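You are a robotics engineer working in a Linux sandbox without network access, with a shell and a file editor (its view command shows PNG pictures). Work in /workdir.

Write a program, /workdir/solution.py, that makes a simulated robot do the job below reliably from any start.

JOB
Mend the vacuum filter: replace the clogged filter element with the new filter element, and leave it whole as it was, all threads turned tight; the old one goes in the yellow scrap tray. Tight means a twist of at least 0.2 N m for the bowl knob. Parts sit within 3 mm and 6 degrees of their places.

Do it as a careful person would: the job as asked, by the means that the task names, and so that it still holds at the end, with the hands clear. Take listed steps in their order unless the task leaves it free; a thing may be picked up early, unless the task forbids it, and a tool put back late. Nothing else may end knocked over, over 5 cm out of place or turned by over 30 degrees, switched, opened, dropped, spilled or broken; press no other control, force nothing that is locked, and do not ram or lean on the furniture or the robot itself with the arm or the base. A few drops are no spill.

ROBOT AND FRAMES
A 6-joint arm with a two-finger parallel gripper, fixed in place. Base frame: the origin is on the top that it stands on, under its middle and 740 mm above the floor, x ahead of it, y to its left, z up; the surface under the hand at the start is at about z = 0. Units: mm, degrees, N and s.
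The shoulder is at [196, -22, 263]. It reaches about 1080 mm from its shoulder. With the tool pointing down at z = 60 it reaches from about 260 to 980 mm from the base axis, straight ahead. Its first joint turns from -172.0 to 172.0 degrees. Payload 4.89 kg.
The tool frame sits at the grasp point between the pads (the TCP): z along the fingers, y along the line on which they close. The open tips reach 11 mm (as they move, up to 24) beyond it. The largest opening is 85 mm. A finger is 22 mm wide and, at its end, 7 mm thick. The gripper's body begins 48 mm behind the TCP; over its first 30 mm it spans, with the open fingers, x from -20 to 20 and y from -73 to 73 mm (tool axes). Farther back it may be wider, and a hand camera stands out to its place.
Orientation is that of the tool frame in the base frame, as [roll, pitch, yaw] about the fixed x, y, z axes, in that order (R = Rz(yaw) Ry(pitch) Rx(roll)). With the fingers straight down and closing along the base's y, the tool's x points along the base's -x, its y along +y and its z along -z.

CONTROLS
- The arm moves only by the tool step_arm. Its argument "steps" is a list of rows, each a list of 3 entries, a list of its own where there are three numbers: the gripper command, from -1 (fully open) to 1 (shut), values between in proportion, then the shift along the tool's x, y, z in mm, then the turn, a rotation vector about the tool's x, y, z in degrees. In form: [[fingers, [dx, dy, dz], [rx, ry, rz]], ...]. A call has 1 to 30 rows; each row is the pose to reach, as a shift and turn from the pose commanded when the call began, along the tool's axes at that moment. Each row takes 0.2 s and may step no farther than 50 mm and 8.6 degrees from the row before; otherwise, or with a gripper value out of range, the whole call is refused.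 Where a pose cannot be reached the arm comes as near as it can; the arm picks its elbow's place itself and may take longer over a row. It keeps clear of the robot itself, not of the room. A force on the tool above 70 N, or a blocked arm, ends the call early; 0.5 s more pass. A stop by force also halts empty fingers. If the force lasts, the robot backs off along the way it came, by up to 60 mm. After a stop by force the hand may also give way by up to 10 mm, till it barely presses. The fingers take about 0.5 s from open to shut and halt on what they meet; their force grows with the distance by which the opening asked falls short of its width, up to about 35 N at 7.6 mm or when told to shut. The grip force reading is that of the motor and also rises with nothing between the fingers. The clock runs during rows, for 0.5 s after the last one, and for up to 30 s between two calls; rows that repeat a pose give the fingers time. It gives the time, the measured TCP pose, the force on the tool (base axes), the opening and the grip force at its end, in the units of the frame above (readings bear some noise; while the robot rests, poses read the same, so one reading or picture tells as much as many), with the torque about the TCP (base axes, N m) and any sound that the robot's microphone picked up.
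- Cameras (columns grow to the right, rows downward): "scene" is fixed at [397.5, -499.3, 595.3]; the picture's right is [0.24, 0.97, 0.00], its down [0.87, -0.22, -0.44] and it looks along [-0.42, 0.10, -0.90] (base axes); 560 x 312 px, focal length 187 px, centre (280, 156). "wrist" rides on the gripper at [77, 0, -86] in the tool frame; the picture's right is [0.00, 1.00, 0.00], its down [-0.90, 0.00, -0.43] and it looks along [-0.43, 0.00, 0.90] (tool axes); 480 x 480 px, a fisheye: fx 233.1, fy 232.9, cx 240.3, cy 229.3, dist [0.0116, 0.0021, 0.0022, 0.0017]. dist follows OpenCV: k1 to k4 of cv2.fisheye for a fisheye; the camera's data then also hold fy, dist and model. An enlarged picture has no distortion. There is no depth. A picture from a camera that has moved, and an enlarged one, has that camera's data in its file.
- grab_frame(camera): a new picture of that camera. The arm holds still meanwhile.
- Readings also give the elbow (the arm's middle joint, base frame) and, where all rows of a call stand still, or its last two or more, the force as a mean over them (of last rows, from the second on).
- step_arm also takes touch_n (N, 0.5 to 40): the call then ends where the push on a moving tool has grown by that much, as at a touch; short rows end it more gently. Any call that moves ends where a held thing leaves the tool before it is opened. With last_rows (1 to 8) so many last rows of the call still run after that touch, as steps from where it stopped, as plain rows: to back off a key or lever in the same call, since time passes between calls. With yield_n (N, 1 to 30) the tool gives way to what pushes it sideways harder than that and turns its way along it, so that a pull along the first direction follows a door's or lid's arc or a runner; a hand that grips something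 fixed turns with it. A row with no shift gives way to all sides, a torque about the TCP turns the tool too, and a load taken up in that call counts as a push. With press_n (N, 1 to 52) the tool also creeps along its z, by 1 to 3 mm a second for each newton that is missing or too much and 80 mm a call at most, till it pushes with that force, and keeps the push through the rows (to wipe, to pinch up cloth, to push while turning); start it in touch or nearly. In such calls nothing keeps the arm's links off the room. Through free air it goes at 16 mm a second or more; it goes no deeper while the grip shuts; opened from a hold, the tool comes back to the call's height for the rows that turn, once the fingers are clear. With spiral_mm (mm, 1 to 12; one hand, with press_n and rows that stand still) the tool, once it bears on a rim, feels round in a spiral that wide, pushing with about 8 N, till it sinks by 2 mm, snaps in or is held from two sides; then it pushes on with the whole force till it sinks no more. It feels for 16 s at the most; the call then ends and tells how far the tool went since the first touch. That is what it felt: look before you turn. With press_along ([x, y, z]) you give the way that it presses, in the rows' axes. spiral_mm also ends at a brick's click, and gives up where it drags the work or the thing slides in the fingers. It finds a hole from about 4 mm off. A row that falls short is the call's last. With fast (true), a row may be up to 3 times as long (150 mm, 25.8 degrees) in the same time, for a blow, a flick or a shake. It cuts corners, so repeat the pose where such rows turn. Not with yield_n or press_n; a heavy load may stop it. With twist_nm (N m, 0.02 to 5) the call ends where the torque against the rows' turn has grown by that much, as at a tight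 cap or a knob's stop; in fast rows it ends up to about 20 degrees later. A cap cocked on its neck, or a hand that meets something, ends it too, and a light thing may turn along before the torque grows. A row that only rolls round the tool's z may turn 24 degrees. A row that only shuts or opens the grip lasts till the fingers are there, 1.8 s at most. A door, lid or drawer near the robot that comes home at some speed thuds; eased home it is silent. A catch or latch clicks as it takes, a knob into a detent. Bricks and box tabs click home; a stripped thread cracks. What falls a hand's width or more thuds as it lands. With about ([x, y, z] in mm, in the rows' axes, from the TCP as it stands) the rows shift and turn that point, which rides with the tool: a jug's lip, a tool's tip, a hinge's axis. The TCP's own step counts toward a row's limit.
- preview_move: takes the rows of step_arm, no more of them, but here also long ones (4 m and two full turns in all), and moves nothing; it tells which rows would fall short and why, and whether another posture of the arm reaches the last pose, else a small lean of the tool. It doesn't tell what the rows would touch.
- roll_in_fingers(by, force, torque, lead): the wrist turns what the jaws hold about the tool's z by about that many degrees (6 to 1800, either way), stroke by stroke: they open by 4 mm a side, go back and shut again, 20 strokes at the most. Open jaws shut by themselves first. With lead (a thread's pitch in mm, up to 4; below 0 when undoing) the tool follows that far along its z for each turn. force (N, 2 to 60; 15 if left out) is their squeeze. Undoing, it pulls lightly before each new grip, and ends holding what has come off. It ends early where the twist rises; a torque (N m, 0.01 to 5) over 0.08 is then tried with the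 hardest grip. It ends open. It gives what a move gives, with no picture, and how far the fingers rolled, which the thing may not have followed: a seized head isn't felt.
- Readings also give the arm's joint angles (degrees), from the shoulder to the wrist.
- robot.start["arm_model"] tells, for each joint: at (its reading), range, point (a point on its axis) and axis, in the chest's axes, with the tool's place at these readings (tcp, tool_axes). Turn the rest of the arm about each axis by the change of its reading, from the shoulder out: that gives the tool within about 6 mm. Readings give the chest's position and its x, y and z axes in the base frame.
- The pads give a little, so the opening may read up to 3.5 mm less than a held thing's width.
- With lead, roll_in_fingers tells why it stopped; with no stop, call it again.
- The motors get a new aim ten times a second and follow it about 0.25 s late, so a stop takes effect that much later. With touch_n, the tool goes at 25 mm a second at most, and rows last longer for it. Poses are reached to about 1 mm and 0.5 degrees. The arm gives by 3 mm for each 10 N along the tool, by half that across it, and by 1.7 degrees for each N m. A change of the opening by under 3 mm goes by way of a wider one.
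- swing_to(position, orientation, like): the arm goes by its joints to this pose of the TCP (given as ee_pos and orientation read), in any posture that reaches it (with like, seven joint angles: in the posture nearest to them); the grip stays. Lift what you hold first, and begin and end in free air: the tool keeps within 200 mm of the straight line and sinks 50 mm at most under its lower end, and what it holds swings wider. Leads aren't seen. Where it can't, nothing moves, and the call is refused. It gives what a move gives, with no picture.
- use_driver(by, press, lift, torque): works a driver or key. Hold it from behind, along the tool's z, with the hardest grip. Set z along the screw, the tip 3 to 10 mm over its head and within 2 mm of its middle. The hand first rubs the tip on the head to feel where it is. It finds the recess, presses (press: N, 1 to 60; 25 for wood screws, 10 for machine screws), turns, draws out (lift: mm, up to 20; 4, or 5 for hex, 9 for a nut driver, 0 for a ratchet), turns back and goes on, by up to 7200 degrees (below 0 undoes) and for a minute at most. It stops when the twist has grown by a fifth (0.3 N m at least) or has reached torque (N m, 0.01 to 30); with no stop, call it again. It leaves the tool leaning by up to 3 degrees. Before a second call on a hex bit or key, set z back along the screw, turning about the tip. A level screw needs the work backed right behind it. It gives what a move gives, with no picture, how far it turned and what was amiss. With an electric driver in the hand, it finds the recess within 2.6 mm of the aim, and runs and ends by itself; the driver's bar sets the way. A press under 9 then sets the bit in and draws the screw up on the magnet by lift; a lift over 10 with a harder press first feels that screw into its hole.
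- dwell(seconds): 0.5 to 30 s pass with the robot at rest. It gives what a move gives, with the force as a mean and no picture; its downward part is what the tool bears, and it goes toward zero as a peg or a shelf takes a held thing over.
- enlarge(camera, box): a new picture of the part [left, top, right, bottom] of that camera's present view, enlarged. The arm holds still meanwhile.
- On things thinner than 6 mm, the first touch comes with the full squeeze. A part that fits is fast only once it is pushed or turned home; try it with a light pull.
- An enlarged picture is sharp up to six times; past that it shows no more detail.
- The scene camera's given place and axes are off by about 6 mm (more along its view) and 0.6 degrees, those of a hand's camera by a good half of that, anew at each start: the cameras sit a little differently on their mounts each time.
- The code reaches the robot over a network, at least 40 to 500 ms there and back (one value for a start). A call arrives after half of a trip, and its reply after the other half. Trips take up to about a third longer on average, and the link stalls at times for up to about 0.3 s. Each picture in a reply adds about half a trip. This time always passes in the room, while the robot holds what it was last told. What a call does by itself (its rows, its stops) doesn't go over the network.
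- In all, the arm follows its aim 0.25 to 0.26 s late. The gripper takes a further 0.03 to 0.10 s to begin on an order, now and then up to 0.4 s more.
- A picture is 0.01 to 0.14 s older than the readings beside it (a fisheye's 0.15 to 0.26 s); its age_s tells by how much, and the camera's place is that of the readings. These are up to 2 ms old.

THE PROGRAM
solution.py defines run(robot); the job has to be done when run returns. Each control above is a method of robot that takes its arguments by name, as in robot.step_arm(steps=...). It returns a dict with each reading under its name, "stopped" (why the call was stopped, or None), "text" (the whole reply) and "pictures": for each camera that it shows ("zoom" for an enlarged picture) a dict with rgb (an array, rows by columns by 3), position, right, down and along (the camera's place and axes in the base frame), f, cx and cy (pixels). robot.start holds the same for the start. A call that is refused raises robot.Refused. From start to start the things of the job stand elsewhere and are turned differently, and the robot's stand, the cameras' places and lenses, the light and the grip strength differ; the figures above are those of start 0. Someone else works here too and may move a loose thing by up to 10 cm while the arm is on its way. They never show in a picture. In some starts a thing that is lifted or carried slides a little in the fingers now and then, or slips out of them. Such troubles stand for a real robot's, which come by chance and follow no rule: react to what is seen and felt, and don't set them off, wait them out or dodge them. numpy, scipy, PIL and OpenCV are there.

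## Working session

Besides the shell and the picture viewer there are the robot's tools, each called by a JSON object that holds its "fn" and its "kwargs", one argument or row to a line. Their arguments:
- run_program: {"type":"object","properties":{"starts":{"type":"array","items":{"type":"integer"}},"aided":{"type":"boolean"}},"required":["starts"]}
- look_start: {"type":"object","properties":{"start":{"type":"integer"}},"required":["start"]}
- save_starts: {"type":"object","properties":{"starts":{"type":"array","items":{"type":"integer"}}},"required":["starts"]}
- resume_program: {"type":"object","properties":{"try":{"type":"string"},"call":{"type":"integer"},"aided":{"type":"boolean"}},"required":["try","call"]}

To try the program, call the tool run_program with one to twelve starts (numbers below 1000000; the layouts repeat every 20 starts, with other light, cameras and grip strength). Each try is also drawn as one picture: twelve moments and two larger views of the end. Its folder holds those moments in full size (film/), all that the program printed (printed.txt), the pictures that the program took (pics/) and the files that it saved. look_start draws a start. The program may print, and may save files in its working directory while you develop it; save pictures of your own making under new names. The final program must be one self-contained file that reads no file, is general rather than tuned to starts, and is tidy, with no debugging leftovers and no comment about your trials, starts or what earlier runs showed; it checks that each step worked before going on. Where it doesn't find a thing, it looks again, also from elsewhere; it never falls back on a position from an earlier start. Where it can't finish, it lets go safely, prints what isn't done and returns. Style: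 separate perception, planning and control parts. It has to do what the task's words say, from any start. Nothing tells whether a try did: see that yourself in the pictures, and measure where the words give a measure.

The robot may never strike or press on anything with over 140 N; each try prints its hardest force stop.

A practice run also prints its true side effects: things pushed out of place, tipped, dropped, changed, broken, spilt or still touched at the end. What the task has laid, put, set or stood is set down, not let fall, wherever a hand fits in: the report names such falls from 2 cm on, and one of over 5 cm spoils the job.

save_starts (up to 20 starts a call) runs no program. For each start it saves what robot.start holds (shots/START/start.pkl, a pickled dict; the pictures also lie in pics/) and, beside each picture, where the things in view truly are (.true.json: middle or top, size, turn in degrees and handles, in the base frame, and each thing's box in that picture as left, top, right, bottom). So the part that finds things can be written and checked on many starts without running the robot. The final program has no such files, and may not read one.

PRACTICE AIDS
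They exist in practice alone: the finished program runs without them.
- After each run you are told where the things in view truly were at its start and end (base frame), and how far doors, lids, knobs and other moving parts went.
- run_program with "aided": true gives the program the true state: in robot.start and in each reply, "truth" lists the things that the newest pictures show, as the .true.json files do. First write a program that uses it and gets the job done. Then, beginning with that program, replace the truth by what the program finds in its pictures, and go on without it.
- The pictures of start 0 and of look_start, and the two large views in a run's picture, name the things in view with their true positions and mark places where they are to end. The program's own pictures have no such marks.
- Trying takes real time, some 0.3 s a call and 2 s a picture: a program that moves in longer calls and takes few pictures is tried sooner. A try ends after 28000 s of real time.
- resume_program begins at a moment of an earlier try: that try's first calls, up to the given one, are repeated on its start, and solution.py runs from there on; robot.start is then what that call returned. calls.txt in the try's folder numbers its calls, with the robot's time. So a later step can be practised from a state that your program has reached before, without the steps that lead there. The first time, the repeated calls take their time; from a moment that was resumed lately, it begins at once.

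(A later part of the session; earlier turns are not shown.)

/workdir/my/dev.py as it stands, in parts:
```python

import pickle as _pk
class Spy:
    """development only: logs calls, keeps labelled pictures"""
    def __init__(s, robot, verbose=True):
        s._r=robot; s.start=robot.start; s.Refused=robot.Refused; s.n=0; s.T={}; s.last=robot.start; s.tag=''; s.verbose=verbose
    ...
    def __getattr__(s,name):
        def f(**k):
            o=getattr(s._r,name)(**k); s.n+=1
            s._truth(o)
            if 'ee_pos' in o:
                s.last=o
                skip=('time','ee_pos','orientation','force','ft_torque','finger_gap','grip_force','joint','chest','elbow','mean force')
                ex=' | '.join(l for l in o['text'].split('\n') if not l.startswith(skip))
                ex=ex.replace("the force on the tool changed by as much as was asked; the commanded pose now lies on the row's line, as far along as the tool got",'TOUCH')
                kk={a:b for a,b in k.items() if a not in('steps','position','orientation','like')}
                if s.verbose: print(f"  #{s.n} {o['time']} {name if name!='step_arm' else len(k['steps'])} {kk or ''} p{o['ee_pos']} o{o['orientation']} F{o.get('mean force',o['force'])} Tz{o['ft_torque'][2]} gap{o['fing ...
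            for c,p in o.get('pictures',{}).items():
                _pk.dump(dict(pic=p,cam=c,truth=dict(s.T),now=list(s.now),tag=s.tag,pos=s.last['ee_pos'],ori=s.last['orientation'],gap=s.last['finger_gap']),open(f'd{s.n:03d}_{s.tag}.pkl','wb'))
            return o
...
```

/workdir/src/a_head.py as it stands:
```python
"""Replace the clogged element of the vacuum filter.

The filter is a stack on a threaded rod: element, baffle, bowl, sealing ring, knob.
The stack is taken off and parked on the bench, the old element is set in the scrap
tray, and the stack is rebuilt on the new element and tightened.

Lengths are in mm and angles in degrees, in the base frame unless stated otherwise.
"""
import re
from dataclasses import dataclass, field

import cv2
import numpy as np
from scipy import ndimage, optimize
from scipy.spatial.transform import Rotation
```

{"fn": "run_program", "kwargs": {
  "starts": [0,1,2,3,24,5,6,7,8,9,10,11],
  "aided": true
}}

```text
start 0: the program ran to its end; ended at 35 s after 21 calls; force stops 0; side effects: none; picture: runs/011_start0/film.png
truly, at the start (base frame, mm): filter head middle [234.0, -453.0, 72.0], turned -100.0 degrees; new filter element middle [359.0, -425.0, 28.0], turned -82.0 degrees; baffle plate middle [234.0, -453.0, 104.0], turned -100.0 degrees; filter bowl middle [234.0, -453.0, 78.0], turned -100.0 degrees; bowl knob middle [234.0, -453.0, 137.0], turned -100.0 degrees; clogged filter element middle [234.0, -453.0, 68.0], turned -100.0 degrees; yellow scrap tray top [277.0, -712.0, 4.0], turned -115.0 degrees; scrap tray middle [277.0, -712.0, 18.0], turned -115.0 degrees
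truly, at the end (base frame, mm): filter head middle [234.0, -453.0, 72.0], turned -100.0 degrees; new filter element middle [359.0, -425.0, 28.0], turned -82.0 degrees; baffle plate middle [234.0, -453.0, 104.0], turned -100.0 degrees; filter bowl middle [234.0, -453.0, 78.0], turned -100.0 degrees; sealing ring middle [234.0, -453.0, 122.0], turned -100.0 degrees; bowl knob middle [234.0, -453.0, 137.0], turned -100.0 degrees; clogged filter element middle [234.0, -453.0, 68.0], turned -100.0 degrees; yellow scrap tray top [277.0, -712.0, 4.0], turned -115.0 degrees; filter leaflet middle [540.0, -586.0, 133.0], turned -98.0 degrees; scrap tray middle [277.0, -712.0, 18.0], turned -115.0 degrees; filter parts tray middle [279.0, -189.0, 10.0], turned -69.0 degrees
  #1 3.1 12  p[247.9, -459.7, 401.0] o[179.9, 0.3, 96.3] F[0.5, -0.7, -1.4] Tz0.02 gap85.4 j7 0.2 
  #3 5.4 5  p[356.7, -326.5, 399.1] o[-179.6, 0.0, 114.9] F[0.4, 0.6, 0.3] Tz0.02 gap85.4 j7 -0.1 
  #5 9.1 12  p[234.4, -453.5, 400.2] o[-179.8, -0.5, 24.8] F[0.4, 0.2, -0.2] Tz-0.01 gap85.4 j7 70.0 
  #7 14.2 19  p[233.5, -452.8, 400.5] o[179.9, -0.1, 164.9] F[0.5, 0.2, 0.4] Tz0.02 gap85.4 j7 -70.0 
  #9 17.2 9  p[233.3, -453.4, 260.8] o[179.7, 0.1, -135.1] F[0.0, 0.4, -0.4] Tz0.01 gap85.4 j7 -130.0 
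  #11 18.9 2  p[232.0, -453.5, 184.4] o[-180.0, -0.1, -134.9] F[-0.4, 0.5, 0.8] Tz0.0 gap85.4 j7 -130.4 
  #13 23.6 17  p[234.6, -453.1, 183.9] o[-179.8, 0.2, 104.8] F[0.0, -0.5, 0.0] Tz0.0 gap85.4 j7 -9.7 
  #15 28.1 16  p[234.4, -453.1, 184.9] o[179.9, 0.0, -15.1] F[0.2, 1.0, -0.4] Tz-0.03 gap85.4 j7 110.2 
  #17 29.7 2  p[234.3, -453.6, 260.5] o[180.0, -0.1, -14.9] F[0.2, -0.2, -0.2] Tz0.01 gap85.4 j7 109.9 
  #20 34.7 17  p[376.0, -470.7, 218.9] o[-179.9, -0.1, 110.6] F[-0.2, -0.2, -1.1] Tz0.0 gap85.4 j7 -0.4

start 1: the program ran to its end; ended at 30 s after 21 calls; force stops 0; side effects: none; picture: runs/011_start1/film.png
truly, at the start (base frame, mm): filter head middle [523.0, 103.0, 72.0], turned 16.0 degrees; new filter element middle [525.0, 240.0, 28.0], turned 160.0 degrees; baffle plate middle [523.0, 103.0, 104.0], turned 16.0 degrees; filter bowl middle [523.0, 103.0, 78.0], turned 16.0 degrees; sealing ring middle [523.0, 103.0, 122.0], turned 16.0 degrees; bowl knob middle [523.0, 103.0, 137.0], turned 16.0 degrees; clogged filter element middle [523.0, 103.0, 68.0], turned 16.0 degrees; yellow scrap tray top [756.0, 243.0, 4.0], turned -25.0 degrees
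truly, at the end (base frame, mm): filter head middle [523.0, 103.0, 72.0], turned 16.0 degrees; new filter element middle [525.0, 240.0, 28.0], turned 160.0 degrees; baffle plate middle [523.0, 103.0, 104.0], turned 16.0 degrees; filter bowl middle [523.0, 103.0, 78.0], turned 16.0 degrees; sealing ring middle [523.0, 103.0, 122.0], turned 16.0 degrees; bowl knob middle [523.0, 103.0, 137.0], turned 16.0 degrees; clogged filter element middle [523.0, 103.0, 68.0], turned 16.0 degrees; yellow scrap tray top [756.0, 243.0, 4.0], turned -25.0 degrees; scrap tray middle [756.0, 243.0, 18.0], turned -25.0 degrees; filter leaflet middle [450.0, 501.0, 133.0], turned -3.0 degrees; filter parts tray middle [237.0, 219.0, 10.0], turned -28.0 degrees
  #1 3.2 13  p[515.0, 204.4, 399.0] o[-179.7, 0.1, -171.1] F[-0.1, 0.6, 0.5] Tz0.01 gap85.2 j7 -0.1 
  #3 5.1 5  p[371.2, 311.6, 400.4] o[-179.9, -0.2, -153.3] F[0.2, 0.9, 0.2] Tz-0.04 gap85.2 j7 0.6 
  #5 8.8 14  p[522.0, 104.1, 398.8] o[179.9, -0.3, 105.9] F[-0.6, 0.3, 0.5] Tz-0.02 gap85.2 j7 70.2 
  #7 13.3 19  p[524.9, 102.8, 400.2] o[-180.0, 0.3, -113.8] F[-0.8, 0.4, -0.3] Tz-0.01 gap85.2 j7 -70.2 
  #9 15.6 8  p[522.2, 102.1, 259.7] o[180.0, 0.1, -53.8] F[0.3, -0.2, 0.0] Tz0.0 gap85.2 j7 -130.3 
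  #11 17.0 2  p[523.7, 102.9, 186.0] o[180.0, 0.1, -53.9] F[0.0, 0.5, -1.0] Tz0.01 gap85.2 j7 -130.0 
  #13 20.9 16  p[523.2, 102.7, 184.8] o[-179.8, 0.1, -174.1] F[-0.2, 0.1, 0.1] Tz0.02 gap85.2 j7 -9.7 
  #15 24.9 16  p[523.7, 102.7, 185.1] o[180.0, -0.1, 66.3] F[0.1, 0.6, -0.5] Tz-0.02 gap85.2 j7 109.8 
  #17 26.0 2  p[525.3, 101.2, 260.0] o[180.0, -0.2, 66.3] F[-0.4, -0.6, 0.7] Tz0.01 gap85.2 j7 109.6 
  #20 30.3 17  p[573.7, 250.7, 220.0] o[179.9, -0.2, -167.7] F[-0.1, -0.5, 0.2] Tz0.0 gap85.2 j7 0.1

start 2: the program ran to its end; ended at 34 s after 21 calls; force stops 0; side effects: none; picture: runs/011_start2/film.png
truly, at the start (base frame, mm): filter head middle [436.0, -278.0, 72.0], turned -75.0 degrees; new filter element middle [367.0, -43.0, 34.0], turned -67.0 degrees; baffle plate middle [436.0, -278.0, 104.0], turned -75.0 degrees; filter bowl middle [436.0, -278.0, 78.0], turned -75.0 degrees; bowl knob middle [436.0, -278.0, 137.0], turned -75.0 degrees; clogged filter element middle [436.0, -278.0, 68.0], turned -75.0 degrees; yellow scrap tray top [676.0, -329.0, 4.0], turned -61.0 degrees
truly, at the end (base frame, mm): filter head middle [436.0, -278.0, 72.0], turned -75.0 degrees; new filter element middle [367.0, -43.0, 34.0], turned -67.0 degrees; baffle plate middle [436.0, -278.0, 104.0], turned -75.0 degrees; filter bowl middle [436.0, -278.0, 78.0], turned -75.0 degrees; sealing ring middle [436.0, -278.0, 122.0], turned -75.0 degrees; bowl knob middle [436.0, -278.0, 137.0], turned -75.0 degrees; clogged filter element middle [436.0, -278.0, 68.0], turned -75.0 degrees; yellow scrap tray top [676.0, -329.0, 4.0], turned -61.0 degrees; filter parts tray middle [317.0, -16.0, 10.0], turned -53.0 degrees; filter leaflet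 middle [713.0, -5.0, 133.0], turned -39.0 degrees; scrap tray middle [676.0, -329.0, 18.0], turned -61.0 degrees
  #1 3.7 15  p[516.6, -198.5, 398.9] o[-179.6, 0.1, 140.6] F[0.4, 0.2, -0.4] Tz0.02 gap85.5 j7 0.4 
  #3 5.7 5  p[499.2, -25.4, 403.5] o[180.0, 0.1, 159.0] F[-0.7, -1.1, 0.5] Tz0.01 gap85.5 j7 0.0 
  #5 9.5 14  p[437.0, -278.2, 399.4] o[180.0, -0.2, 56.8] F[-0.3, 0.2, 0.8] Tz0.02 gap85.5 j7 70.0 
  #7 14.3 19  p[435.4, -279.4, 399.4] o[179.8, -0.1, -163.1] F[-0.6, -0.6, -0.9] Tz0.02 gap85.5 j7 -70.2 
  #9 17.0 8  p[436.8, -278.7, 258.8] o[179.8, 0.2, -103.3] F[-0.1, -0.7, -0.3] Tz0.0 gap85.5 j7 -129.8 
  #11 18.5 2  p[436.2, -277.8, 184.8] o[-179.9, 0.1, -103.0] F[-0.3, -0.1, -0.1] Tz-0.05 gap85.5 j7 -130.2 
  #13 23.0 17  p[436.2, -278.2, 185.0] o[-179.7, 0.0, 136.8] F[-0.1, -0.4, 0.3] Tz0.02 gap85.5 j7 -9.7 
  #15 27.2 16  p[436.1, -278.1, 185.2] o[179.9, 0.0, 16.8] F[-0.3, 0.1, -0.5] Tz0.01 gap85.5 j7 110.1 
  #17 28.6 2  p[435.3, -276.6, 260.2] o[179.8, 0.0, 16.9] F[0.4, -0.4, 0.9] Tz0.03 gap85.5 j7 110.0 
  #20 33.6 18  p[408.1, -71.7, 220.3] o[179.9, 0.1, 146.6] F[0.3, -0.2, 0.5] Tz-0.03 gap85.5 j7 -0.4

start 3: the program ran to its end; ended at 32 s after 21 calls; force stops 0; side effects: none; picture: runs/011_start3/film.png
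truly, at the start (base frame, mm): filter head middle [245.0, -531.0, 72.0], turned -132.0 degrees; new filter element middle [113.0, -323.0, 28.0], turned -58.0 degrees; baffle plate middle [245.0, -531.0, 104.0], turned -132.0 degrees; filter bowl middle [245.0, -531.0, 78.0], turned -132.0 degrees; sealing ring middle [245.0, -531.0, 122.0], turned -132.0 degrees; bowl knob middle [245.0, -531.0, 137.0], turned -132.0 degrees; clogged filter element middle [245.0, -531.0, 68.0], turned -132.0 degrees; yellow scrap tray top [304.0, -734.0, 4.0], turned -81.0 degrees; filter leaflet middle [546.0, -527.0, 133.0], turned -86.0 degrees; filter parts tray middle [280.0, -226.0, 10.0], turned -98.0 degrees
truly, at the end (base frame, mm): filter head middle [245.0, -531.0, 72.0], turned -132.0 degrees; new filter element middle [113.0, -323.0, 28.0], turned -58.0 degrees; baffle plate middle [245.0, -531.0, 104.0], turned -132.0 degrees; filter bowl middle [245.0, -531.0, 78.0], turned -132.0 degrees; sealing ring middle [245.0, -531.0, 122.0], turned -132.0 degrees; bowl knob middle [245.0, -531.0, 137.0], turned -132.0 degrees; clogged filter element middle [245.0, -531.0, 68.0], turned -132.0 degrees; yellow scrap tray top [304.0, -734.0, 4.0], turned -81.0 degrees; filter parts tray middle [280.0, -226.0, 10.0], turned -98.0 degrees
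  #1 3.0 11  p[261.9, -453.6, 399.2] o[-179.9, 0.0, 98.3] F[-1.0, -0.2, 0.2] Tz-0.02 gap85.2 j7 0.1 
  #3 5.0 5  p[365.2, -316.6, 399.6] o[180.0, 0.0, 116.5] F[0.2, 0.5, -0.1] Tz-0.02 gap85.2 j7 -0.3 
  #5 8.8 13  p[245.9, -530.6, 400.6] o[-179.8, 0.1, 25.2] F[-0.8, -0.3, -0.5] Tz0.01 gap85.2 j7 70.4 
  #7 13.6 19  p[245.8, -532.1, 400.5] o[179.9, 0.4, 165.4] F[0.0, -0.9, -0.3] Tz0.01 gap85.2 j7 -70.1 
  #9 16.4 9  p[245.8, -531.8, 260.1] o[179.8, -0.2, -134.3] F[0.0, 0.5, 0.5] Tz-0.01 gap85.2 j7 -130.1 
  #11 17.8 2  p[246.8, -531.9, 185.8] o[-179.9, 0.0, -134.5] F[0.1, -0.1, -0.2] Tz-0.04 gap85.2 j7 -130.0 
  #13 22.2 17  p[244.4, -530.9, 184.3] o[-180.0, 0.2, 105.3] F[0.8, 0.8, 0.2] Tz0.02 gap85.2 j7 -10.0 
  #15 26.4 16  p[244.7, -531.2, 184.8] o[-179.9, 0.2, -14.6] F[0.7, -0.2, 0.5] Tz0.01 gap85.2 j7 110.0 
  #17 27.8 2  p[243.8, -530.4, 257.9] o[180.0, 0.2, -14.4] F[1.1, 0.1, 1.2] Tz0.03 gap85.2 j7 109.8 
  #20 31.4 12  p[100.5, -370.7, 220.1] o[179.5, 0.0, 75.1] F[1.3, 0.7, 0.8] Tz-0.01 gap85.2 j7 -0.3

start 24: the program ran to its end; ended at 43 s after 26 calls; force stops 0; side effects: none; picture: runs/011_start24/film.png
truly, at the start (base frame, mm): filter head middle [98.0, -476.0, 72.0], turned -58.0 degrees; new filter element middle [188.0, -310.0, 34.0], turned -113.0 degrees; baffle plate middle [98.0, -476.0, 104.0], turned -58.0 degrees; filter bowl middle [98.0, -476.0, 78.0], turned -58.0 degrees; bowl knob middle [98.0, -476.0, 137.0], turned -58.0 degrees; clogged filter element middle [98.0, -476.0, 68.0], turned -58.0 degrees; yellow scrap tray top [146.0, -694.0, 4.0], turned -116.0 degrees
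truly, at the end (base frame, mm): filter head middle [98.0, -476.0, 72.0], turned -58.0 degrees; new filter element middle [188.0, -310.0, 34.0], turned -113.0 degrees; baffle plate middle [98.0, -476.0, 104.0], turned -58.0 degrees; filter bowl middle [98.0, -476.0, 78.0], turned -58.0 degrees; sealing ring middle [98.0, -476.0, 122.0], turned -58.0 degrees; bowl knob middle [98.0, -476.0, 137.0], turned -58.0 degrees; clogged filter element middle [98.0, -476.0, 68.0], turned -58.0 degrees; yellow scrap tray top [146.0, -694.0, 4.0], turned -116.0 degrees; filter parts tray middle [210.0, -228.0, 10.0], turned -95.0 degrees; filter leaflet middle [453.0, -380.0, 133.0], turned -90.0 degrees; scrap tray middle [146.0, -694.0, 18.0], turned -116.0 degrees
  #1 1.4 swing_to  p[-303.2, -163.0, 427.2] o[-179.9, 0.0, -180.0] F[0.4, 0.0, 0.6] Tz0.01 gap84.9 j7 43.9 
  #2 3.5 swing_to  p[-272.7, 20.7, 485.8] o[180.0, 0.0, -180.0] F[-0.4, -0.6, -0.4] Tz0.02 gap84.9 j7 20.2 
  #3 5.2 swing_to  p[16.9, 127.3, 629.9] o[180.0, -0.1, -180.0] F[-0.5, -0.2, -0.1] Tz0.0 gap84.9 j7 21.3 
  #4 7.9 swing_to  p[371.6, 190.8, 488.0] o[180.0, 0.0, -180.0] F[-0.2, 0.5, -0.2] Tz-0.03 gap84.9 j7 9.9 
  #5 9.6 swing_to  p[481.7, -49.1, 416.6] o[-179.8, 0.0, 154.9] F[1.1, -0.5, 0.6] Tz-0.01 gap84.9 j7 0.2 
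  #6 13.8 17  p[161.5, -485.4, 396.7] o[179.7, -0.3, 86.2] F[-0.4, -0.6, -0.2] Tz-0.02 gap84.9 j7 -0.2 
  #8 15.7 5  p[293.9, -373.5, 399.2] o[-180.0, 0.1, 104.0] F[-0.6, 0.2, -0.1] Tz0.02 gap84.9 j7 0.4 
  #10 19.9 13  p[97.5, -478.0, 398.4] o[-179.7, 0.0, 8.4] F[0.0, -0.5, 0.6] Tz0.0 gap84.9 j7 69.9 
  #12 24.6 19  p[98.7, -476.1, 399.1] o[179.9, 0.1, 148.2] F[-0.6, 0.2, -0.2] Tz0.01 gap84.9 j7 -69.9 
  #14 27.4 9  p[97.4, -476.9, 259.3] o[-179.9, 0.2, -151.7] F[0.2, -0.2, 0.3] Tz0.04 gap84.9 j7 -130.1 
  #16 28.7 2  p[98.8, -477.8, 186.0] o[179.9, -0.2, -151.9] F[-0.3, 0.2, -0.3] Tz-0.02 gap84.9 j7 -129.6 
  #18 32.8 16  p[97.4, -475.5, 184.4] o[-179.9, 0.2, 88.4] F[0.2, -0.2, 0.8] Tz-0.05 gap84.9 j7 -10.2 
  #20 37.2 17  p[98.8, -477.3, 185.0] o[179.9, 0.1, -31.8] F[1.0, 0.0, -0.4] Tz-0.02 gap84.9 j7 110.2 
  #22 38.5 2  p[98.3, -475.9, 259.5] o[179.8, 0.0, -31.6] F[-1.0, 0.2, 0.6] Tz0.0 gap84.9 j7 109.9 
  #25 42.9 17  p[186.9, -359.9, 220.2] o[179.9, 0.1, 88.8] F[-0.1, -0.1, -0.2] Tz-0.04 gap84.9 j7 0.0

start 5: the program ran to its end; ended at 33 s after 21 calls; force stops 0; side effects: none; picture: runs/011_start5/film.png
truly, at the start (base frame, mm): filter head middle [116.0, -480.0, 72.0], turned -91.0 degrees; new filter element middle [220.0, -441.0, 28.0], turned 124.0 degrees; baffle plate middle [116.0, -480.0, 104.0], turned -91.0 degrees; filter bowl middle [116.0, -480.0, 78.0], turned -91.0 degrees; sealing ring middle [116.0, -480.0, 122.0], turned -91.0 degrees; bowl knob middle [116.0, -480.0, 137.0], turned -91.0 degrees; clogged filter element middle [116.0, -480.0, 68.0], turned -91.0 degrees; yellow scrap tray top [197.0, -703.0, 4.0], turned -93.0 degrees; scrap tray middle [197.0, -703.0, 18.0], turned -93.0 degrees
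truly, at the end (base frame, mm): filter head middle [116.0, -480.0, 72.0], turned -91.0 degrees; new filter element middle [220.0, -441.0, 28.0], turned 124.0 degrees; baffle plate middle [116.0, -480.0, 104.0], turned -91.0 degrees; filter bowl middle [116.0, -480.0, 78.0], turned -91.0 degrees; sealing ring middle [116.0, -480.0, 122.0], turned -91.0 degrees; bowl knob middle [116.0, -480.0, 137.0], turned -91.0 degrees; clogged filter element middle [116.0, -480.0, 68.0], turned -91.0 degrees; yellow scrap tray top [197.0, -703.0, 4.0], turned -93.0 degrees; filter leaflet middle [441.0, -486.0, 133.0], turned -91.0 degrees; scrap tray middle [197.0, -703.0, 18.0], turned -93.0 degrees; filter parts tray middle [203.0, -256.0, 10.0], turned -103.0 degrees
  #1 3.2 12  p[197.0, -478.3, 397.3] o[-179.9, -0.1, 90.0] F[0.0, 0.2, 0.0] Tz0.02 gap85.1 j7 0.4 
  #3 5.3 5  p[318.3, -355.9, 400.4] o[-179.8, 0.1, 108.2] F[0.4, -0.3, 0.9] Tz-0.01 gap85.1 j7 0.2 
  #5 9.1 14  p[115.3, -480.8, 400.5] o[-180.0, -0.1, 10.7] F[-0.7, -0.4, -1.6] Tz0.0 gap85.1 j7 69.7 
  #7 13.9 19  p[115.7, -480.4, 400.0] o[179.8, 0.0, 150.8] F[0.8, -0.1, -0.7] Tz0.01 gap85.1 j7 -70.3 
  #9 16.4 8  p[116.5, -480.7, 260.2] o[-180.0, 0.2, -149.6] F[-0.5, 0.8, -0.7] Tz-0.01 gap85.1 j7 -129.9 
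  #11 17.8 2  p[116.1, -479.8, 185.5] o[179.9, 0.0, -149.4] F[-0.5, 0.2, 0.2] Tz0.03 gap85.1 j7 -130.0 
  #13 22.2 17  p[115.4, -480.6, 184.8] o[-179.9, 0.0, 90.4] F[0.4, -0.4, 0.0] Tz-0.02 gap85.1 j7 -9.8 
  #15 26.4 16  p[116.0, -479.5, 184.3] o[-180.0, 0.0, -29.7] F[-0.6, -0.6, 0.3] Tz0.0 gap85.1 j7 110.2 
  #17 27.7 2  p[117.7, -479.9, 261.3] o[179.8, 0.0, -29.5] F[-0.2, 0.5, 0.0] Tz0.02 gap85.1 j7 110.2 
  #20 32.2 17  p[222.6, -491.7, 219.6] o[179.9, 0.1, 93.7] F[-1.0, -0.5, 0.3] Tz-0.05 gap85.1 j7 -0.5

start 6: the program ran to its end; ended at 33 s after 21 calls; force stops 0; side effects: none; picture: runs/011_start6/film.png
truly, at the start (base frame, mm): filter head middle [470.0, -244.0, 72.0], turned -25.0 degrees; new filter element middle [299.0, -124.0, 34.0], turned 119.0 degrees; baffle plate middle [470.0, -244.0, 104.0], turned -25.0 degrees; filter bowl middle [470.0, -244.0, 78.0], turned -25.0 degrees; sealing ring middle [470.0, -244.0, 122.0], turned -25.0 degrees; bowl knob middle [470.0, -244.0, 137.0], turned -25.0 degrees; clogged filter element middle [470.0, -244.0, 68.0], turned -25.0 degrees; yellow scrap tray top [682.0, -400.0, 4.0], turned -39.0 degrees; filter leaflet middle [684.0, 1.0, 133.0], turned -40.0 degrees; filter parts tray middle [321.0, -45.0, 10.0], turned -42.0 degrees
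truly, at the end (base frame, mm): filter head middle [470.0, -244.0, 72.0], turned -25.0 degrees; new filter element middle [299.0, -124.0, 34.0], turned 119.0 degrees; baffle plate middle [470.0, -244.0, 104.0], turned -25.0 degrees; filter bowl middle [470.0, -244.0, 78.0], turned -25.0 degrees; sealing ring middle [470.0, -244.0, 122.0], turned -25.0 degrees; bowl knob middle [470.0, -244.0, 137.0], turned -25.0 degrees; clogged filter element middle [470.0, -244.0, 68.0], turned -25.0 degrees; yellow scrap tray top [682.0, -400.0, 4.0], turned -39.0 degrees; filter parts tray middle [321.0, -45.0, 10.0], turned -42.0 degrees; filter leaflet middle [684.0, 1.0, 133.0], turned -40.0 degrees
  #1 1.9 6  p[501.2, -230.9, 400.7] o[179.7, 0.1, 136.6] F[0.2, -1.0, -1.2] Tz-0.03 gap85.3 j7 -0.1 
  #3 4.1 5  p[496.9, -56.2, 399.9] o[-179.9, -0.1, 155.0] F[0.2, -0.6, 0.0] Tz0.01 gap85.3 j7 0.1 
  #5 8.0 13  p[469.7, -244.7, 399.6] o[-179.9, -0.2, 63.0] F[0.7, 0.3, 0.2] Tz-0.03 gap85.3 j7 69.8 
  #7 13.0 19  p[470.6, -244.3, 400.2] o[-179.8, 0.0, -157.0] F[-0.3, 0.0, 0.4] Tz0.03 gap85.3 j7 -70.0 
  #9 15.8 8  p[469.9, -244.7, 259.4] o[-179.9, -0.1, -96.9] F[-0.3, 0.3, -0.4] Tz0.0 gap85.3 j7 -130.2 
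  #11 17.4 2  p[470.2, -244.5, 184.8] o[179.7, -0.1, -97.1] F[0.7, -0.3, -0.4] Tz0.02 gap85.3 j7 -129.9 
  #13 21.8 16  p[469.4, -244.3, 186.3] o[-179.9, -0.1, 142.7] F[0.7, -0.2, 0.1] Tz-0.02 gap85.3 j7 -9.8 
  #15 26.3 16  p[469.6, -244.2, 185.0] o[179.9, -0.2, 22.7] F[-0.4, -0.2, -0.1] Tz-0.01 gap85.3 j7 110.2 
  #17 27.9 2  p[470.1, -243.9, 259.6] o[179.8, -0.2, 22.9] F[0.3, 0.0, 0.2] Tz0.02 gap85.3 j7 110.0 
  #20 32.2 14  p[325.3, -165.3, 219.3] o[-179.7, -0.1, 123.0] F[-0.3, -0.2, -0.5] Tz0.0 gap85.3 j7 -0.1

start 7: the program ran to its end; ended at 30 s after 22 calls; force stops 0; side effects: none; picture: runs/011_start7/film.png
truly, at the start (base frame, mm): filter head middle [196.0, -518.0, 72.0], turned -117.0 degrees; new filter element middle [83.0, -351.0, 28.0], turned -19.0 degrees; baffle plate middle [196.0, -518.0, 104.0], turned -117.0 degrees; filter bowl middle [196.0, -518.0, 78.0], turned -117.0 degrees; bowl knob middle [196.0, -518.0, 137.0], turned -117.0 degrees; clogged filter element middle [196.0, -518.0, 68.0], turned -117.0 degrees; yellow scrap tray top [298.0, -730.0, 4.0], turned -97.0 degrees
truly, at the end (base frame, mm): filter head middle [196.0, -518.0, 72.0], turned -117.0 degrees; new filter element middle [83.0, -351.0, 28.0], turned -19.0 degrees; baffle plate middle [196.0, -518.0, 104.0], turned -117.0 degrees; filter bowl middle [196.0, -518.0, 78.0], turned -117.0 degrees; sealing ring middle [196.0, -518.0, 122.0], turned -117.0 degrees; bowl knob middle [196.0, -518.0, 137.0], turned -117.0 degrees; clogged filter element middle [196.0, -518.0, 68.0], turned -117.0 degrees; yellow scrap tray top [298.0, -730.0, 4.0], turned -97.0 degrees; filter parts tray middle [269.0, -239.0, 10.0], turned -92.0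 degrees; filter leaflet middle [510.0, -379.0, 133.0], turned -91.0 degrees; scrap tray middle [298.0, -730.0, 18.0], turned -97.0 degrees
  #1 2.8 11  p[259.7, -455.9, 399.0] o[-179.8, 0.1, 97.9] F[-0.6, 0.1, -1.1] Tz0.0 gap85.2 j7 0.2 
  #3 4.5 5  p[362.6, -317.7, 399.6] o[-180.0, 0.3, 116.0] F[0.4, 0.2, 0.0] Tz-0.01 gap85.2 j7 -0.2 
  #5 7.8 13  p[196.9, -518.9, 399.6] o[180.0, 0.0, 20.0] F[-0.6, 0.1, 0.4] Tz0.01 gap85.2 j7 70.3 
  #7 12.3 19  p[196.3, -518.0, 400.4] o[-180.0, 0.0, 160.3] F[0.0, -0.1, -1.0] Tz0.01 gap85.2 j7 -70.1 
  #9 14.6 8  p[195.7, -517.8, 260.0] o[179.9, 0.2, -139.6] F[-0.2, 0.0, -1.0] Tz0.03 gap85.2 j7 -130.2 
  #11 15.8 2  p[195.8, -518.7, 185.1] o[179.9, 0.2, -139.8] F[0.3, 1.2, 0.3] Tz0.05 gap85.2 j7 -130.0 
  #13 19.7 16  p[196.4, -518.0, 185.3] o[-179.8, 0.2, 100.1] F[-0.2, 0.2, 0.3] Tz0.03 gap85.2 j7 -9.7 
  #15 23.6 16  p[196.6, -517.8, 185.1] o[179.9, 0.1, -19.9] F[-0.2, 0.1, -0.2] Tz-0.01 gap85.2 j7 110.2 
  #17 24.7 2  p[196.2, -516.7, 262.2] o[179.8, 0.1, -19.7] F[-0.3, 0.7, 1.0] Tz0.0 gap85.2 j7 110.0 
  #21 29.8 21  p[114.7, -389.5, 219.9] o[179.9, 0.2, 131.7] F[-0.4, -0.8, 0.3] Tz-0.02 gap85.2 j7 -53.8

start 8: the program ran to its end; ended at 38 s after 21 calls; force stops 0; side effects: none; picture: runs/011_start8/film.png
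truly, at the start (base frame, mm): filter head middle [185.0, -517.0, 72.0], turned -74.0 degrees; new filter element middle [48.0, -423.0, 28.0], turned -178.0 degrees; baffle plate middle [185.0, -517.0, 104.0], turned -74.0 degrees; filter bowl middle [185.0, -517.0, 78.0], turned -74.0 degrees; bowl knob middle [185.0, -517.0, 137.0], turned -74.0 degrees; clogged filter element middle [185.0, -517.0, 68.0], turned -74.0 degrees; yellow scrap tray top [203.0, -707.0, 4.0], turned -104.0 degrees; filter leaflet middle [428.0, -593.0, 133.0], turned -90.0 degrees; scrap tray middle [203.0, -707.0, 18.0], turned -104.0 degrees; filter parts tray middle [173.0, -252.0, 10.0], turned -104.0 degrees
truly, at the end (base frame, mm): filter head middle [185.0, -517.0, 72.0], turned -74.0 degrees; new filter element middle [48.0, -423.0, 28.0], turned -178.0 degrees; baffle plate middle [185.0, -517.0, 104.0], turned -74.0 degrees; filter bowl middle [185.0, -517.0, 78.0], turned -74.0 degrees; sealing ring middle [185.0, -517.0, 122.0], turned -74.0 degrees; bowl knob middle [185.0, -517.0, 137.0], turned -74.0 degrees; clogged filter element middle [185.0, -517.0, 68.0], turned -74.0 degrees; yellow scrap tray top [203.0, -707.0, 4.0], turned -104.0 degrees; filter parts tray middle [173.0, -252.0, 10.0], turned -104.0 degrees; scrap tray middle [203.0, -707.0, 18.0], turned -104.0 degrees; filter leaflet middle [428.0, -593.0, 133.0], turned -90.0 degrees
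  #1 3.2 12  p[200.1, -478.8, 398.9] o[179.8, 0.2, 90.5] F[-1.5, -0.5, -0.8] Tz0.03 gap85.2 j7 0.1 
  #3 5.9 5  p[319.1, -353.3, 401.0] o[-179.7, 0.1, 108.8] F[0.0, 0.4, 0.3] Tz-0.02 gap85.2 j7 -0.2 
  #5 10.0 12  p[184.8, -516.9, 398.4] o[-179.8, -0.5, 19.1] F[-0.3, 0.3, 0.0] Tz0.02 gap85.2 j7 69.7 
  #7 15.4 19  p[185.6, -517.0, 399.9] o[-179.9, 0.1, 158.9] F[0.0, -0.5, 0.5] Tz-0.03 gap85.2 j7 -69.9 
  #9 18.7 9  p[185.7, -517.9, 259.7] o[179.6, -0.1, -141.0] F[0.4, -0.2, -0.4] Tz0.0 gap85.2 j7 -129.8 
  #11 20.8 2  p[185.1, -513.8, 182.9] o[180.0, 0.2, -141.1] F[0.8, 1.3, -0.2] Tz0.01 gap85.2 j7 -129.9 
  #13 25.9 16  p[183.7, -518.2, 185.5] o[-179.7, 0.1, 99.0] F[0.4, -0.6, 0.4] Tz-0.02 gap85.2 j7 -10.0 
  #15 31.0 17  p[184.7, -518.4, 186.8] o[-180.0, 0.0, -21.1] F[0.2, 0.0, 0.1] Tz0.01 gap85.2 j7 110.0 
  #17 32.9 2  p[185.6, -513.7, 259.3] o[179.9, -0.1, -20.9] F[-0.2, 0.8, -0.5] Tz-0.01 gap85.2 j7 109.9 
  #20 37.6 13  p[30.1, -471.3, 220.7] o[179.7, 0.0, 70.2] F[1.1, 0.4, 1.0] Tz0.02 gap85.2 j7 -0.5

start 9: the program ran to its end; ended at 35 s after 21 calls; force stops 0; side effects: none; picture: runs/011_start9/film.png
truly, at the start (base frame, mm): filter head middle [275.0, -456.0, 72.0], turned -54.0 degrees; new filter element middle [146.0, -492.0, 28.0], turned 98.0 degrees; baffle plate middle [275.0, -456.0, 104.0], turned -54.0 degrees; filter bowl middle [275.0, -456.0, 78.0], turned -54.0 degrees; bowl knob middle [275.0, -456.0, 137.0], turned -54.0 degrees; clogged filter element middle [275.0, -456.0, 68.0], turned -54.0 degrees; yellow scrap tray top [259.0, -720.0, 4.0], turned -111.0 degrees; filter leaflet middle [549.0, -583.0, 133.0], turned -93.0 degrees; scrap tray middle [259.0, -720.0, 18.0], turned -111.0 degrees
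truly, at the end (base frame, mm): filter head middle [275.0, -456.0, 72.0], turned -54.0 degrees; new filter element middle [146.0, -492.0, 28.0], turned 98.0 degrees; baffle plate middle [275.0, -456.0, 104.0], turned -54.0 degrees; filter bowl middle [275.0, -456.0, 78.0], turned -54.0 degrees; sealing ring middle [275.0, -456.0, 122.0], turned -54.0 degrees; bowl knob middle [275.0, -456.0, 137.0], turned -54.0 degrees; clogged filter element middle [275.0, -456.0, 68.0], turned -54.0 degrees; yellow scrap tray top [259.0, -720.0, 4.0], turned -111.0 degrees; scrap tray middle [259.0, -720.0, 18.0], turned -111.0 degrees; filter leaflet middle [549.0, -583.0, 133.0], turned -93.0 degrees; filter parts tray middle [271.0, -178.0, 10.0], turned -98.0 degrees
  #1 3.1 12  p[236.2, -465.5, 399.9] o[-179.8, 0.2, 95.1] F[-0.2, -0.3, 0.4] Tz0.01 gap85.2 j7 0.1 
  #3 5.4 5  p[348.2, -332.2, 400.0] o[179.8, 0.1, 113.0] F[-0.5, 0.2, -0.2] Tz0.0 gap85.2 j7 0.1 
  #5 9.1 12  p[274.8, -457.2, 400.2] o[-179.8, 0.0, 30.1] F[0.3, 0.0, -0.1] Tz-0.01 gap85.2 j7 69.8 
  #7 14.3 19  p[275.2, -456.6, 400.2] o[-180.0, 0.0, 169.8] F[-0.2, 1.0, 0.5] Tz-0.02 gap85.2 j7 -69.9 
  #9 17.5 9  p[275.6, -455.6, 260.5] o[179.8, 0.0, -130.0] F[1.2, 0.1, 0.5] Tz-0.01 gap85.2 j7 -130.0 
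  #11 19.3 2  p[274.8, -457.4, 184.2] o[179.8, 0.1, -130.2] F[0.5, 0.5, 0.5] Tz0.0 gap85.2 j7 -130.0 
  #13 23.9 16  p[274.9, -455.9, 184.6] o[179.7, 0.0, 109.6] F[0.1, -0.6, -0.6] Tz0.01 gap85.2 j7 -9.9 
  #15 28.7 16  p[274.9, -455.8, 185.2] o[179.8, 0.1, -10.1] F[0.0, 0.1, 1.4] Tz0.0 gap85.2 j7 110.0 
  #17 30.4 2  p[276.6, -454.9, 260.6] o[179.7, 0.1, -10.1] F[0.2, -0.1, -0.3] Tz0.0 gap85.2 j7 110.2 
  #20 34.7 13  p[140.3, -541.7, 220.2] o[-180.0, 0.0, 84.6] F[-0.1, -0.1, -0.1] Tz-0.03 gap85.2 j7 -0.3

start 10: the program ran to its end; ended at 32 s after 21 calls; force stops 0; side effects: none; picture: runs/011_start10/film.png
truly, at the start (base frame, mm): filter head middle [272.0, -526.0, 72.0], turned -79.0 degrees; new filter element middle [231.0, -284.0, 34.0], turned -28.0 degrees; baffle plate middle [272.0, -526.0, 104.0], turned -79.0 degrees; filter bowl middle [272.0, -526.0, 78.0], turned -79.0 degrees; sealing ring middle [272.0, -526.0, 122.0], turned -79.0 degrees; bowl knob middle [272.0, -526.0, 137.0], turned -79.0 degrees; clogged filter element middle [272.0, -526.0, 68.0], turned -79.0 degrees; yellow scrap tray top [235.0, -750.0, 4.0], turned -79.0 degrees; filter leaflet middle [483.0, -488.0, 133.0], turned -92.0 degrees; filter parts tray middle [218.0, -236.0, 10.0], turned -107.0 degrees
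truly, at the end (base frame, mm): filter head middle [272.0, -526.0, 72.0], turned -79.0 degrees; new filter element middle [231.0, -284.0, 34.0], turned -28.0 degrees; baffle plate middle [272.0, -526.0, 104.0], turned -79.0 degrees; filter bowl middle [272.0, -526.0, 78.0], turned -79.0 degrees; sealing ring middle [272.0, -526.0, 122.0], turned -79.0 degrees; bowl knob middle [272.0, -526.0, 137.0], turned -79.0 degrees; clogged filter element middle [272.0, -526.0, 68.0], turned -79.0 degrees; yellow scrap tray top [235.0, -750.0, 4.0], turned -79.0 degrees; filter parts tray middle [218.0, -236.0, 10.0], turned -107.0 degrees; filter leaflet middle [483.0, -488.0, 133.0], turned -92.0 degrees
  #1 3.1 12  p[220.3, -472.5, 399.8] o[179.7, 0.1, 93.2] F[0.0, 0.5, -0.2] Tz0.04 gap85.1 j7 -0.2 
  #3 5.1 5  p[337.1, -344.3, 399.1] o[-179.9, -0.2, 111.2] F[-0.1, -0.5, 0.0] Tz-0.01 gap85.1 j7 0.0 
  #5 8.6 12  p[271.9, -525.9, 400.7] o[-179.7, 0.0, 28.1] F[0.1, -0.4, -0.4] Tz0.03 gap85.1 j7 70.2 
  #7 13.4 19  p[271.4, -525.4, 399.8] o[179.9, 0.2, 168.4] F[0.4, 0.1, -0.1] Tz0.01 gap85.1 j7 -70.3 
  #9 16.1 8  p[272.3, -526.2, 261.0] o[-179.9, 0.0, -131.8] F[0.8, -0.4, -0.1] Tz-0.01 gap85.1 j7 -130.0 
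  #11 17.6 2  p[273.2, -526.1, 185.4] o[180.0, 0.1, -131.8] F[0.5, -0.5, 0.0] Tz0.02 gap85.1 j7 -129.8 
  #13 21.8 16  p[271.0, -526.6, 185.1] o[-179.7, 0.1, 108.2] F[-1.1, 0.0, 0.1] Tz-0.01 gap85.1 j7 -9.9 
  #15 26.1 16  p[270.4, -526.0, 184.5] o[180.0, 0.1, -11.7] F[1.2, 0.0, -0.8] Tz0.0 gap85.1 j7 109.9 
  #17 27.5 2  p[271.2, -527.4, 262.3] o[179.9, 0.0, -11.6] F[0.0, 0.0, -0.2] Tz0.02 gap85.1 j7 109.8 
  #20 31.8 15  p[237.2, -332.7, 218.8] o[179.7, 0.3, 97.4] F[0.4, 0.5, 0.2] Tz0.02 gap85.1 j7 -0.4

start 11: the program ran to its end; ended at 44 s after 26 calls; force stops 0; side effects: none; picture: runs/011_start11/film.png
truly, at the start (base frame, mm): filter head middle [111.0, -525.0, 72.0], turned -29.0 degrees; new filter element middle [277.0, -444.0, 28.0], turned -23.0 degrees; filter bowl middle [111.0, -525.0, 78.0], turned -29.0 degrees; clogged filter element middle [111.0, -525.0, 68.0], turned -29.0 degrees; yellow scrap tray top [225.0, -709.0, 4.0], turned -106.0 degrees
truly, at the end (base frame, mm): filter head middle [111.0, -525.0, 72.0], turned -29.0 degrees; new filter element middle [277.0, -444.0, 28.0], turned -23.0 degrees; baffle plate middle [111.0, -525.0, 104.0], turned -29.0 degrees; filter bowl middle [111.0, -525.0, 78.0], turned -29.0 degrees; sealing ring middle [111.0, -525.0, 122.0], turned -29.0 degrees; bowl knob middle [111.0, -525.0, 137.0], turned -29.0 degrees; clogged filter element middle [111.0, -525.0, 68.0], turned -29.0 degrees; yellow scrap tray top [225.0, -709.0, 4.0], turned -106.0 degrees; filter leaflet middle [509.0, -479.0, 133.0], turned -89.0 degrees; scrap tray middle [225.0, -709.0, 18.0], turned -106.0 degrees; filter parts tray middle [254.0, -257.0, 10.0], turned -81.0 degrees
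  #1 2.1 swing_to  p[-282.0, -187.8, 427.5] o[179.9, 0.0, -180.0] F[0.2, -0.3, -0.6] Tz0.01 gap85.1 j7 48.9 
  #2 3.6 swing_to  p[-271.9, 21.2, 486.4] o[-179.8, -0.1, -180.0] F[0.9, -0.2, 1.0] Tz-0.01 gap85.1 j7 20.1 
  #3 5.2 swing_to  p[17.6, 127.3, 630.2] o[180.0, -0.2, -180.0] F[-0.6, -0.3, 0.1] Tz0.0 gap85.1 j7 20.4 
  #4 7.7 swing_to  p[372.1, 191.3, 488.2] o[180.0, 0.0, 180.0] F[0.1, 1.1, 0.0] Tz0.0 gap85.1 j7 10.1 
  #5 9.4 swing_to  p[481.0, -49.3, 416.4] o[-179.9, -0.1, 155.1] F[-0.9, -0.6, -0.7] Tz-0.01 gap85.1 j7 -0.1 
  #6 13.8 15  p[216.1, -472.4, 398.6] o[179.9, 0.0, 92.7] F[0.0, 0.1, 0.6] Tz0.03 gap85.1 j7 0.0 
  #8 15.9 5  p[333.4, -345.9, 399.4] o[179.9, 0.2, 110.4] F[0.4, -0.3, 0.2] Tz0.02 gap85.1 j7 0.2 
  #10 19.6 14  p[110.1, -523.0, 398.5] o[-180.0, 0.0, 10.4] F[-0.1, 0.5, 0.0] Tz-0.02 gap85.1 j7 70.3 
  #12 24.4 19  p[111.1, -525.3, 399.8] o[179.9, 0.1, 150.9] F[0.4, -0.6, 0.6] Tz-0.01 gap85.1 j7 -70.1 
  #14 27.0 8  p[111.1, -524.1, 259.9] o[179.9, -0.1, -149.1] F[-0.3, 0.2, 1.0] Tz0.0 gap85.1 j7 -130.0 
  #16 28.3 2  p[110.3, -524.2, 184.1] o[179.7, 0.1, -149.3] F[-1.3, -0.7, -0.3] Tz-0.02 gap85.1 j7 -129.9 
  #18 32.4 16  p[111.3, -525.3, 185.5] o[179.9, 0.0, 90.5] F[-0.8, 0.5, 0.5] Tz0.01 gap85.1 j7 -9.7 
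  #20 36.5 16  p[111.3, -525.3, 185.0] o[-179.9, 0.1, -29.0] F[-0.3, -0.6, -0.1] Tz-0.02 gap85.1 j7 109.9 
  #22 38.6 2  p[111.5, -525.1, 260.3] o[-179.9, 0.1, -29.0] F[0.7, 1.0, 0.1] Tz-0.02 gap85.1 j7 109.9 
  #25 43.3 18  p[285.4, -494.1, 219.6] o[-179.9, 0.0, 100.4] F[-0.4, 0.0, -0.4] Tz-0.02 gap85.1 j7 -0.1
```

```bash
cd /workdir; python - <<'EOF'
s=open('my/dev.py').read()
s=s.replace("import pickle as _pk\n","import pickle as _pk\ndef log(*a):\n    with open('log.txt','a') as f: print(*a,file=f)\n").replace("if s.verbose: print(","if s.verbose: log(")
open('my/dev.py','w').write(s)
EOF
cat src/a_head.py src/b_geom.py src/e_arm.py my/dev.py my/collect.py > solution.py
```

```text
(no output)
```

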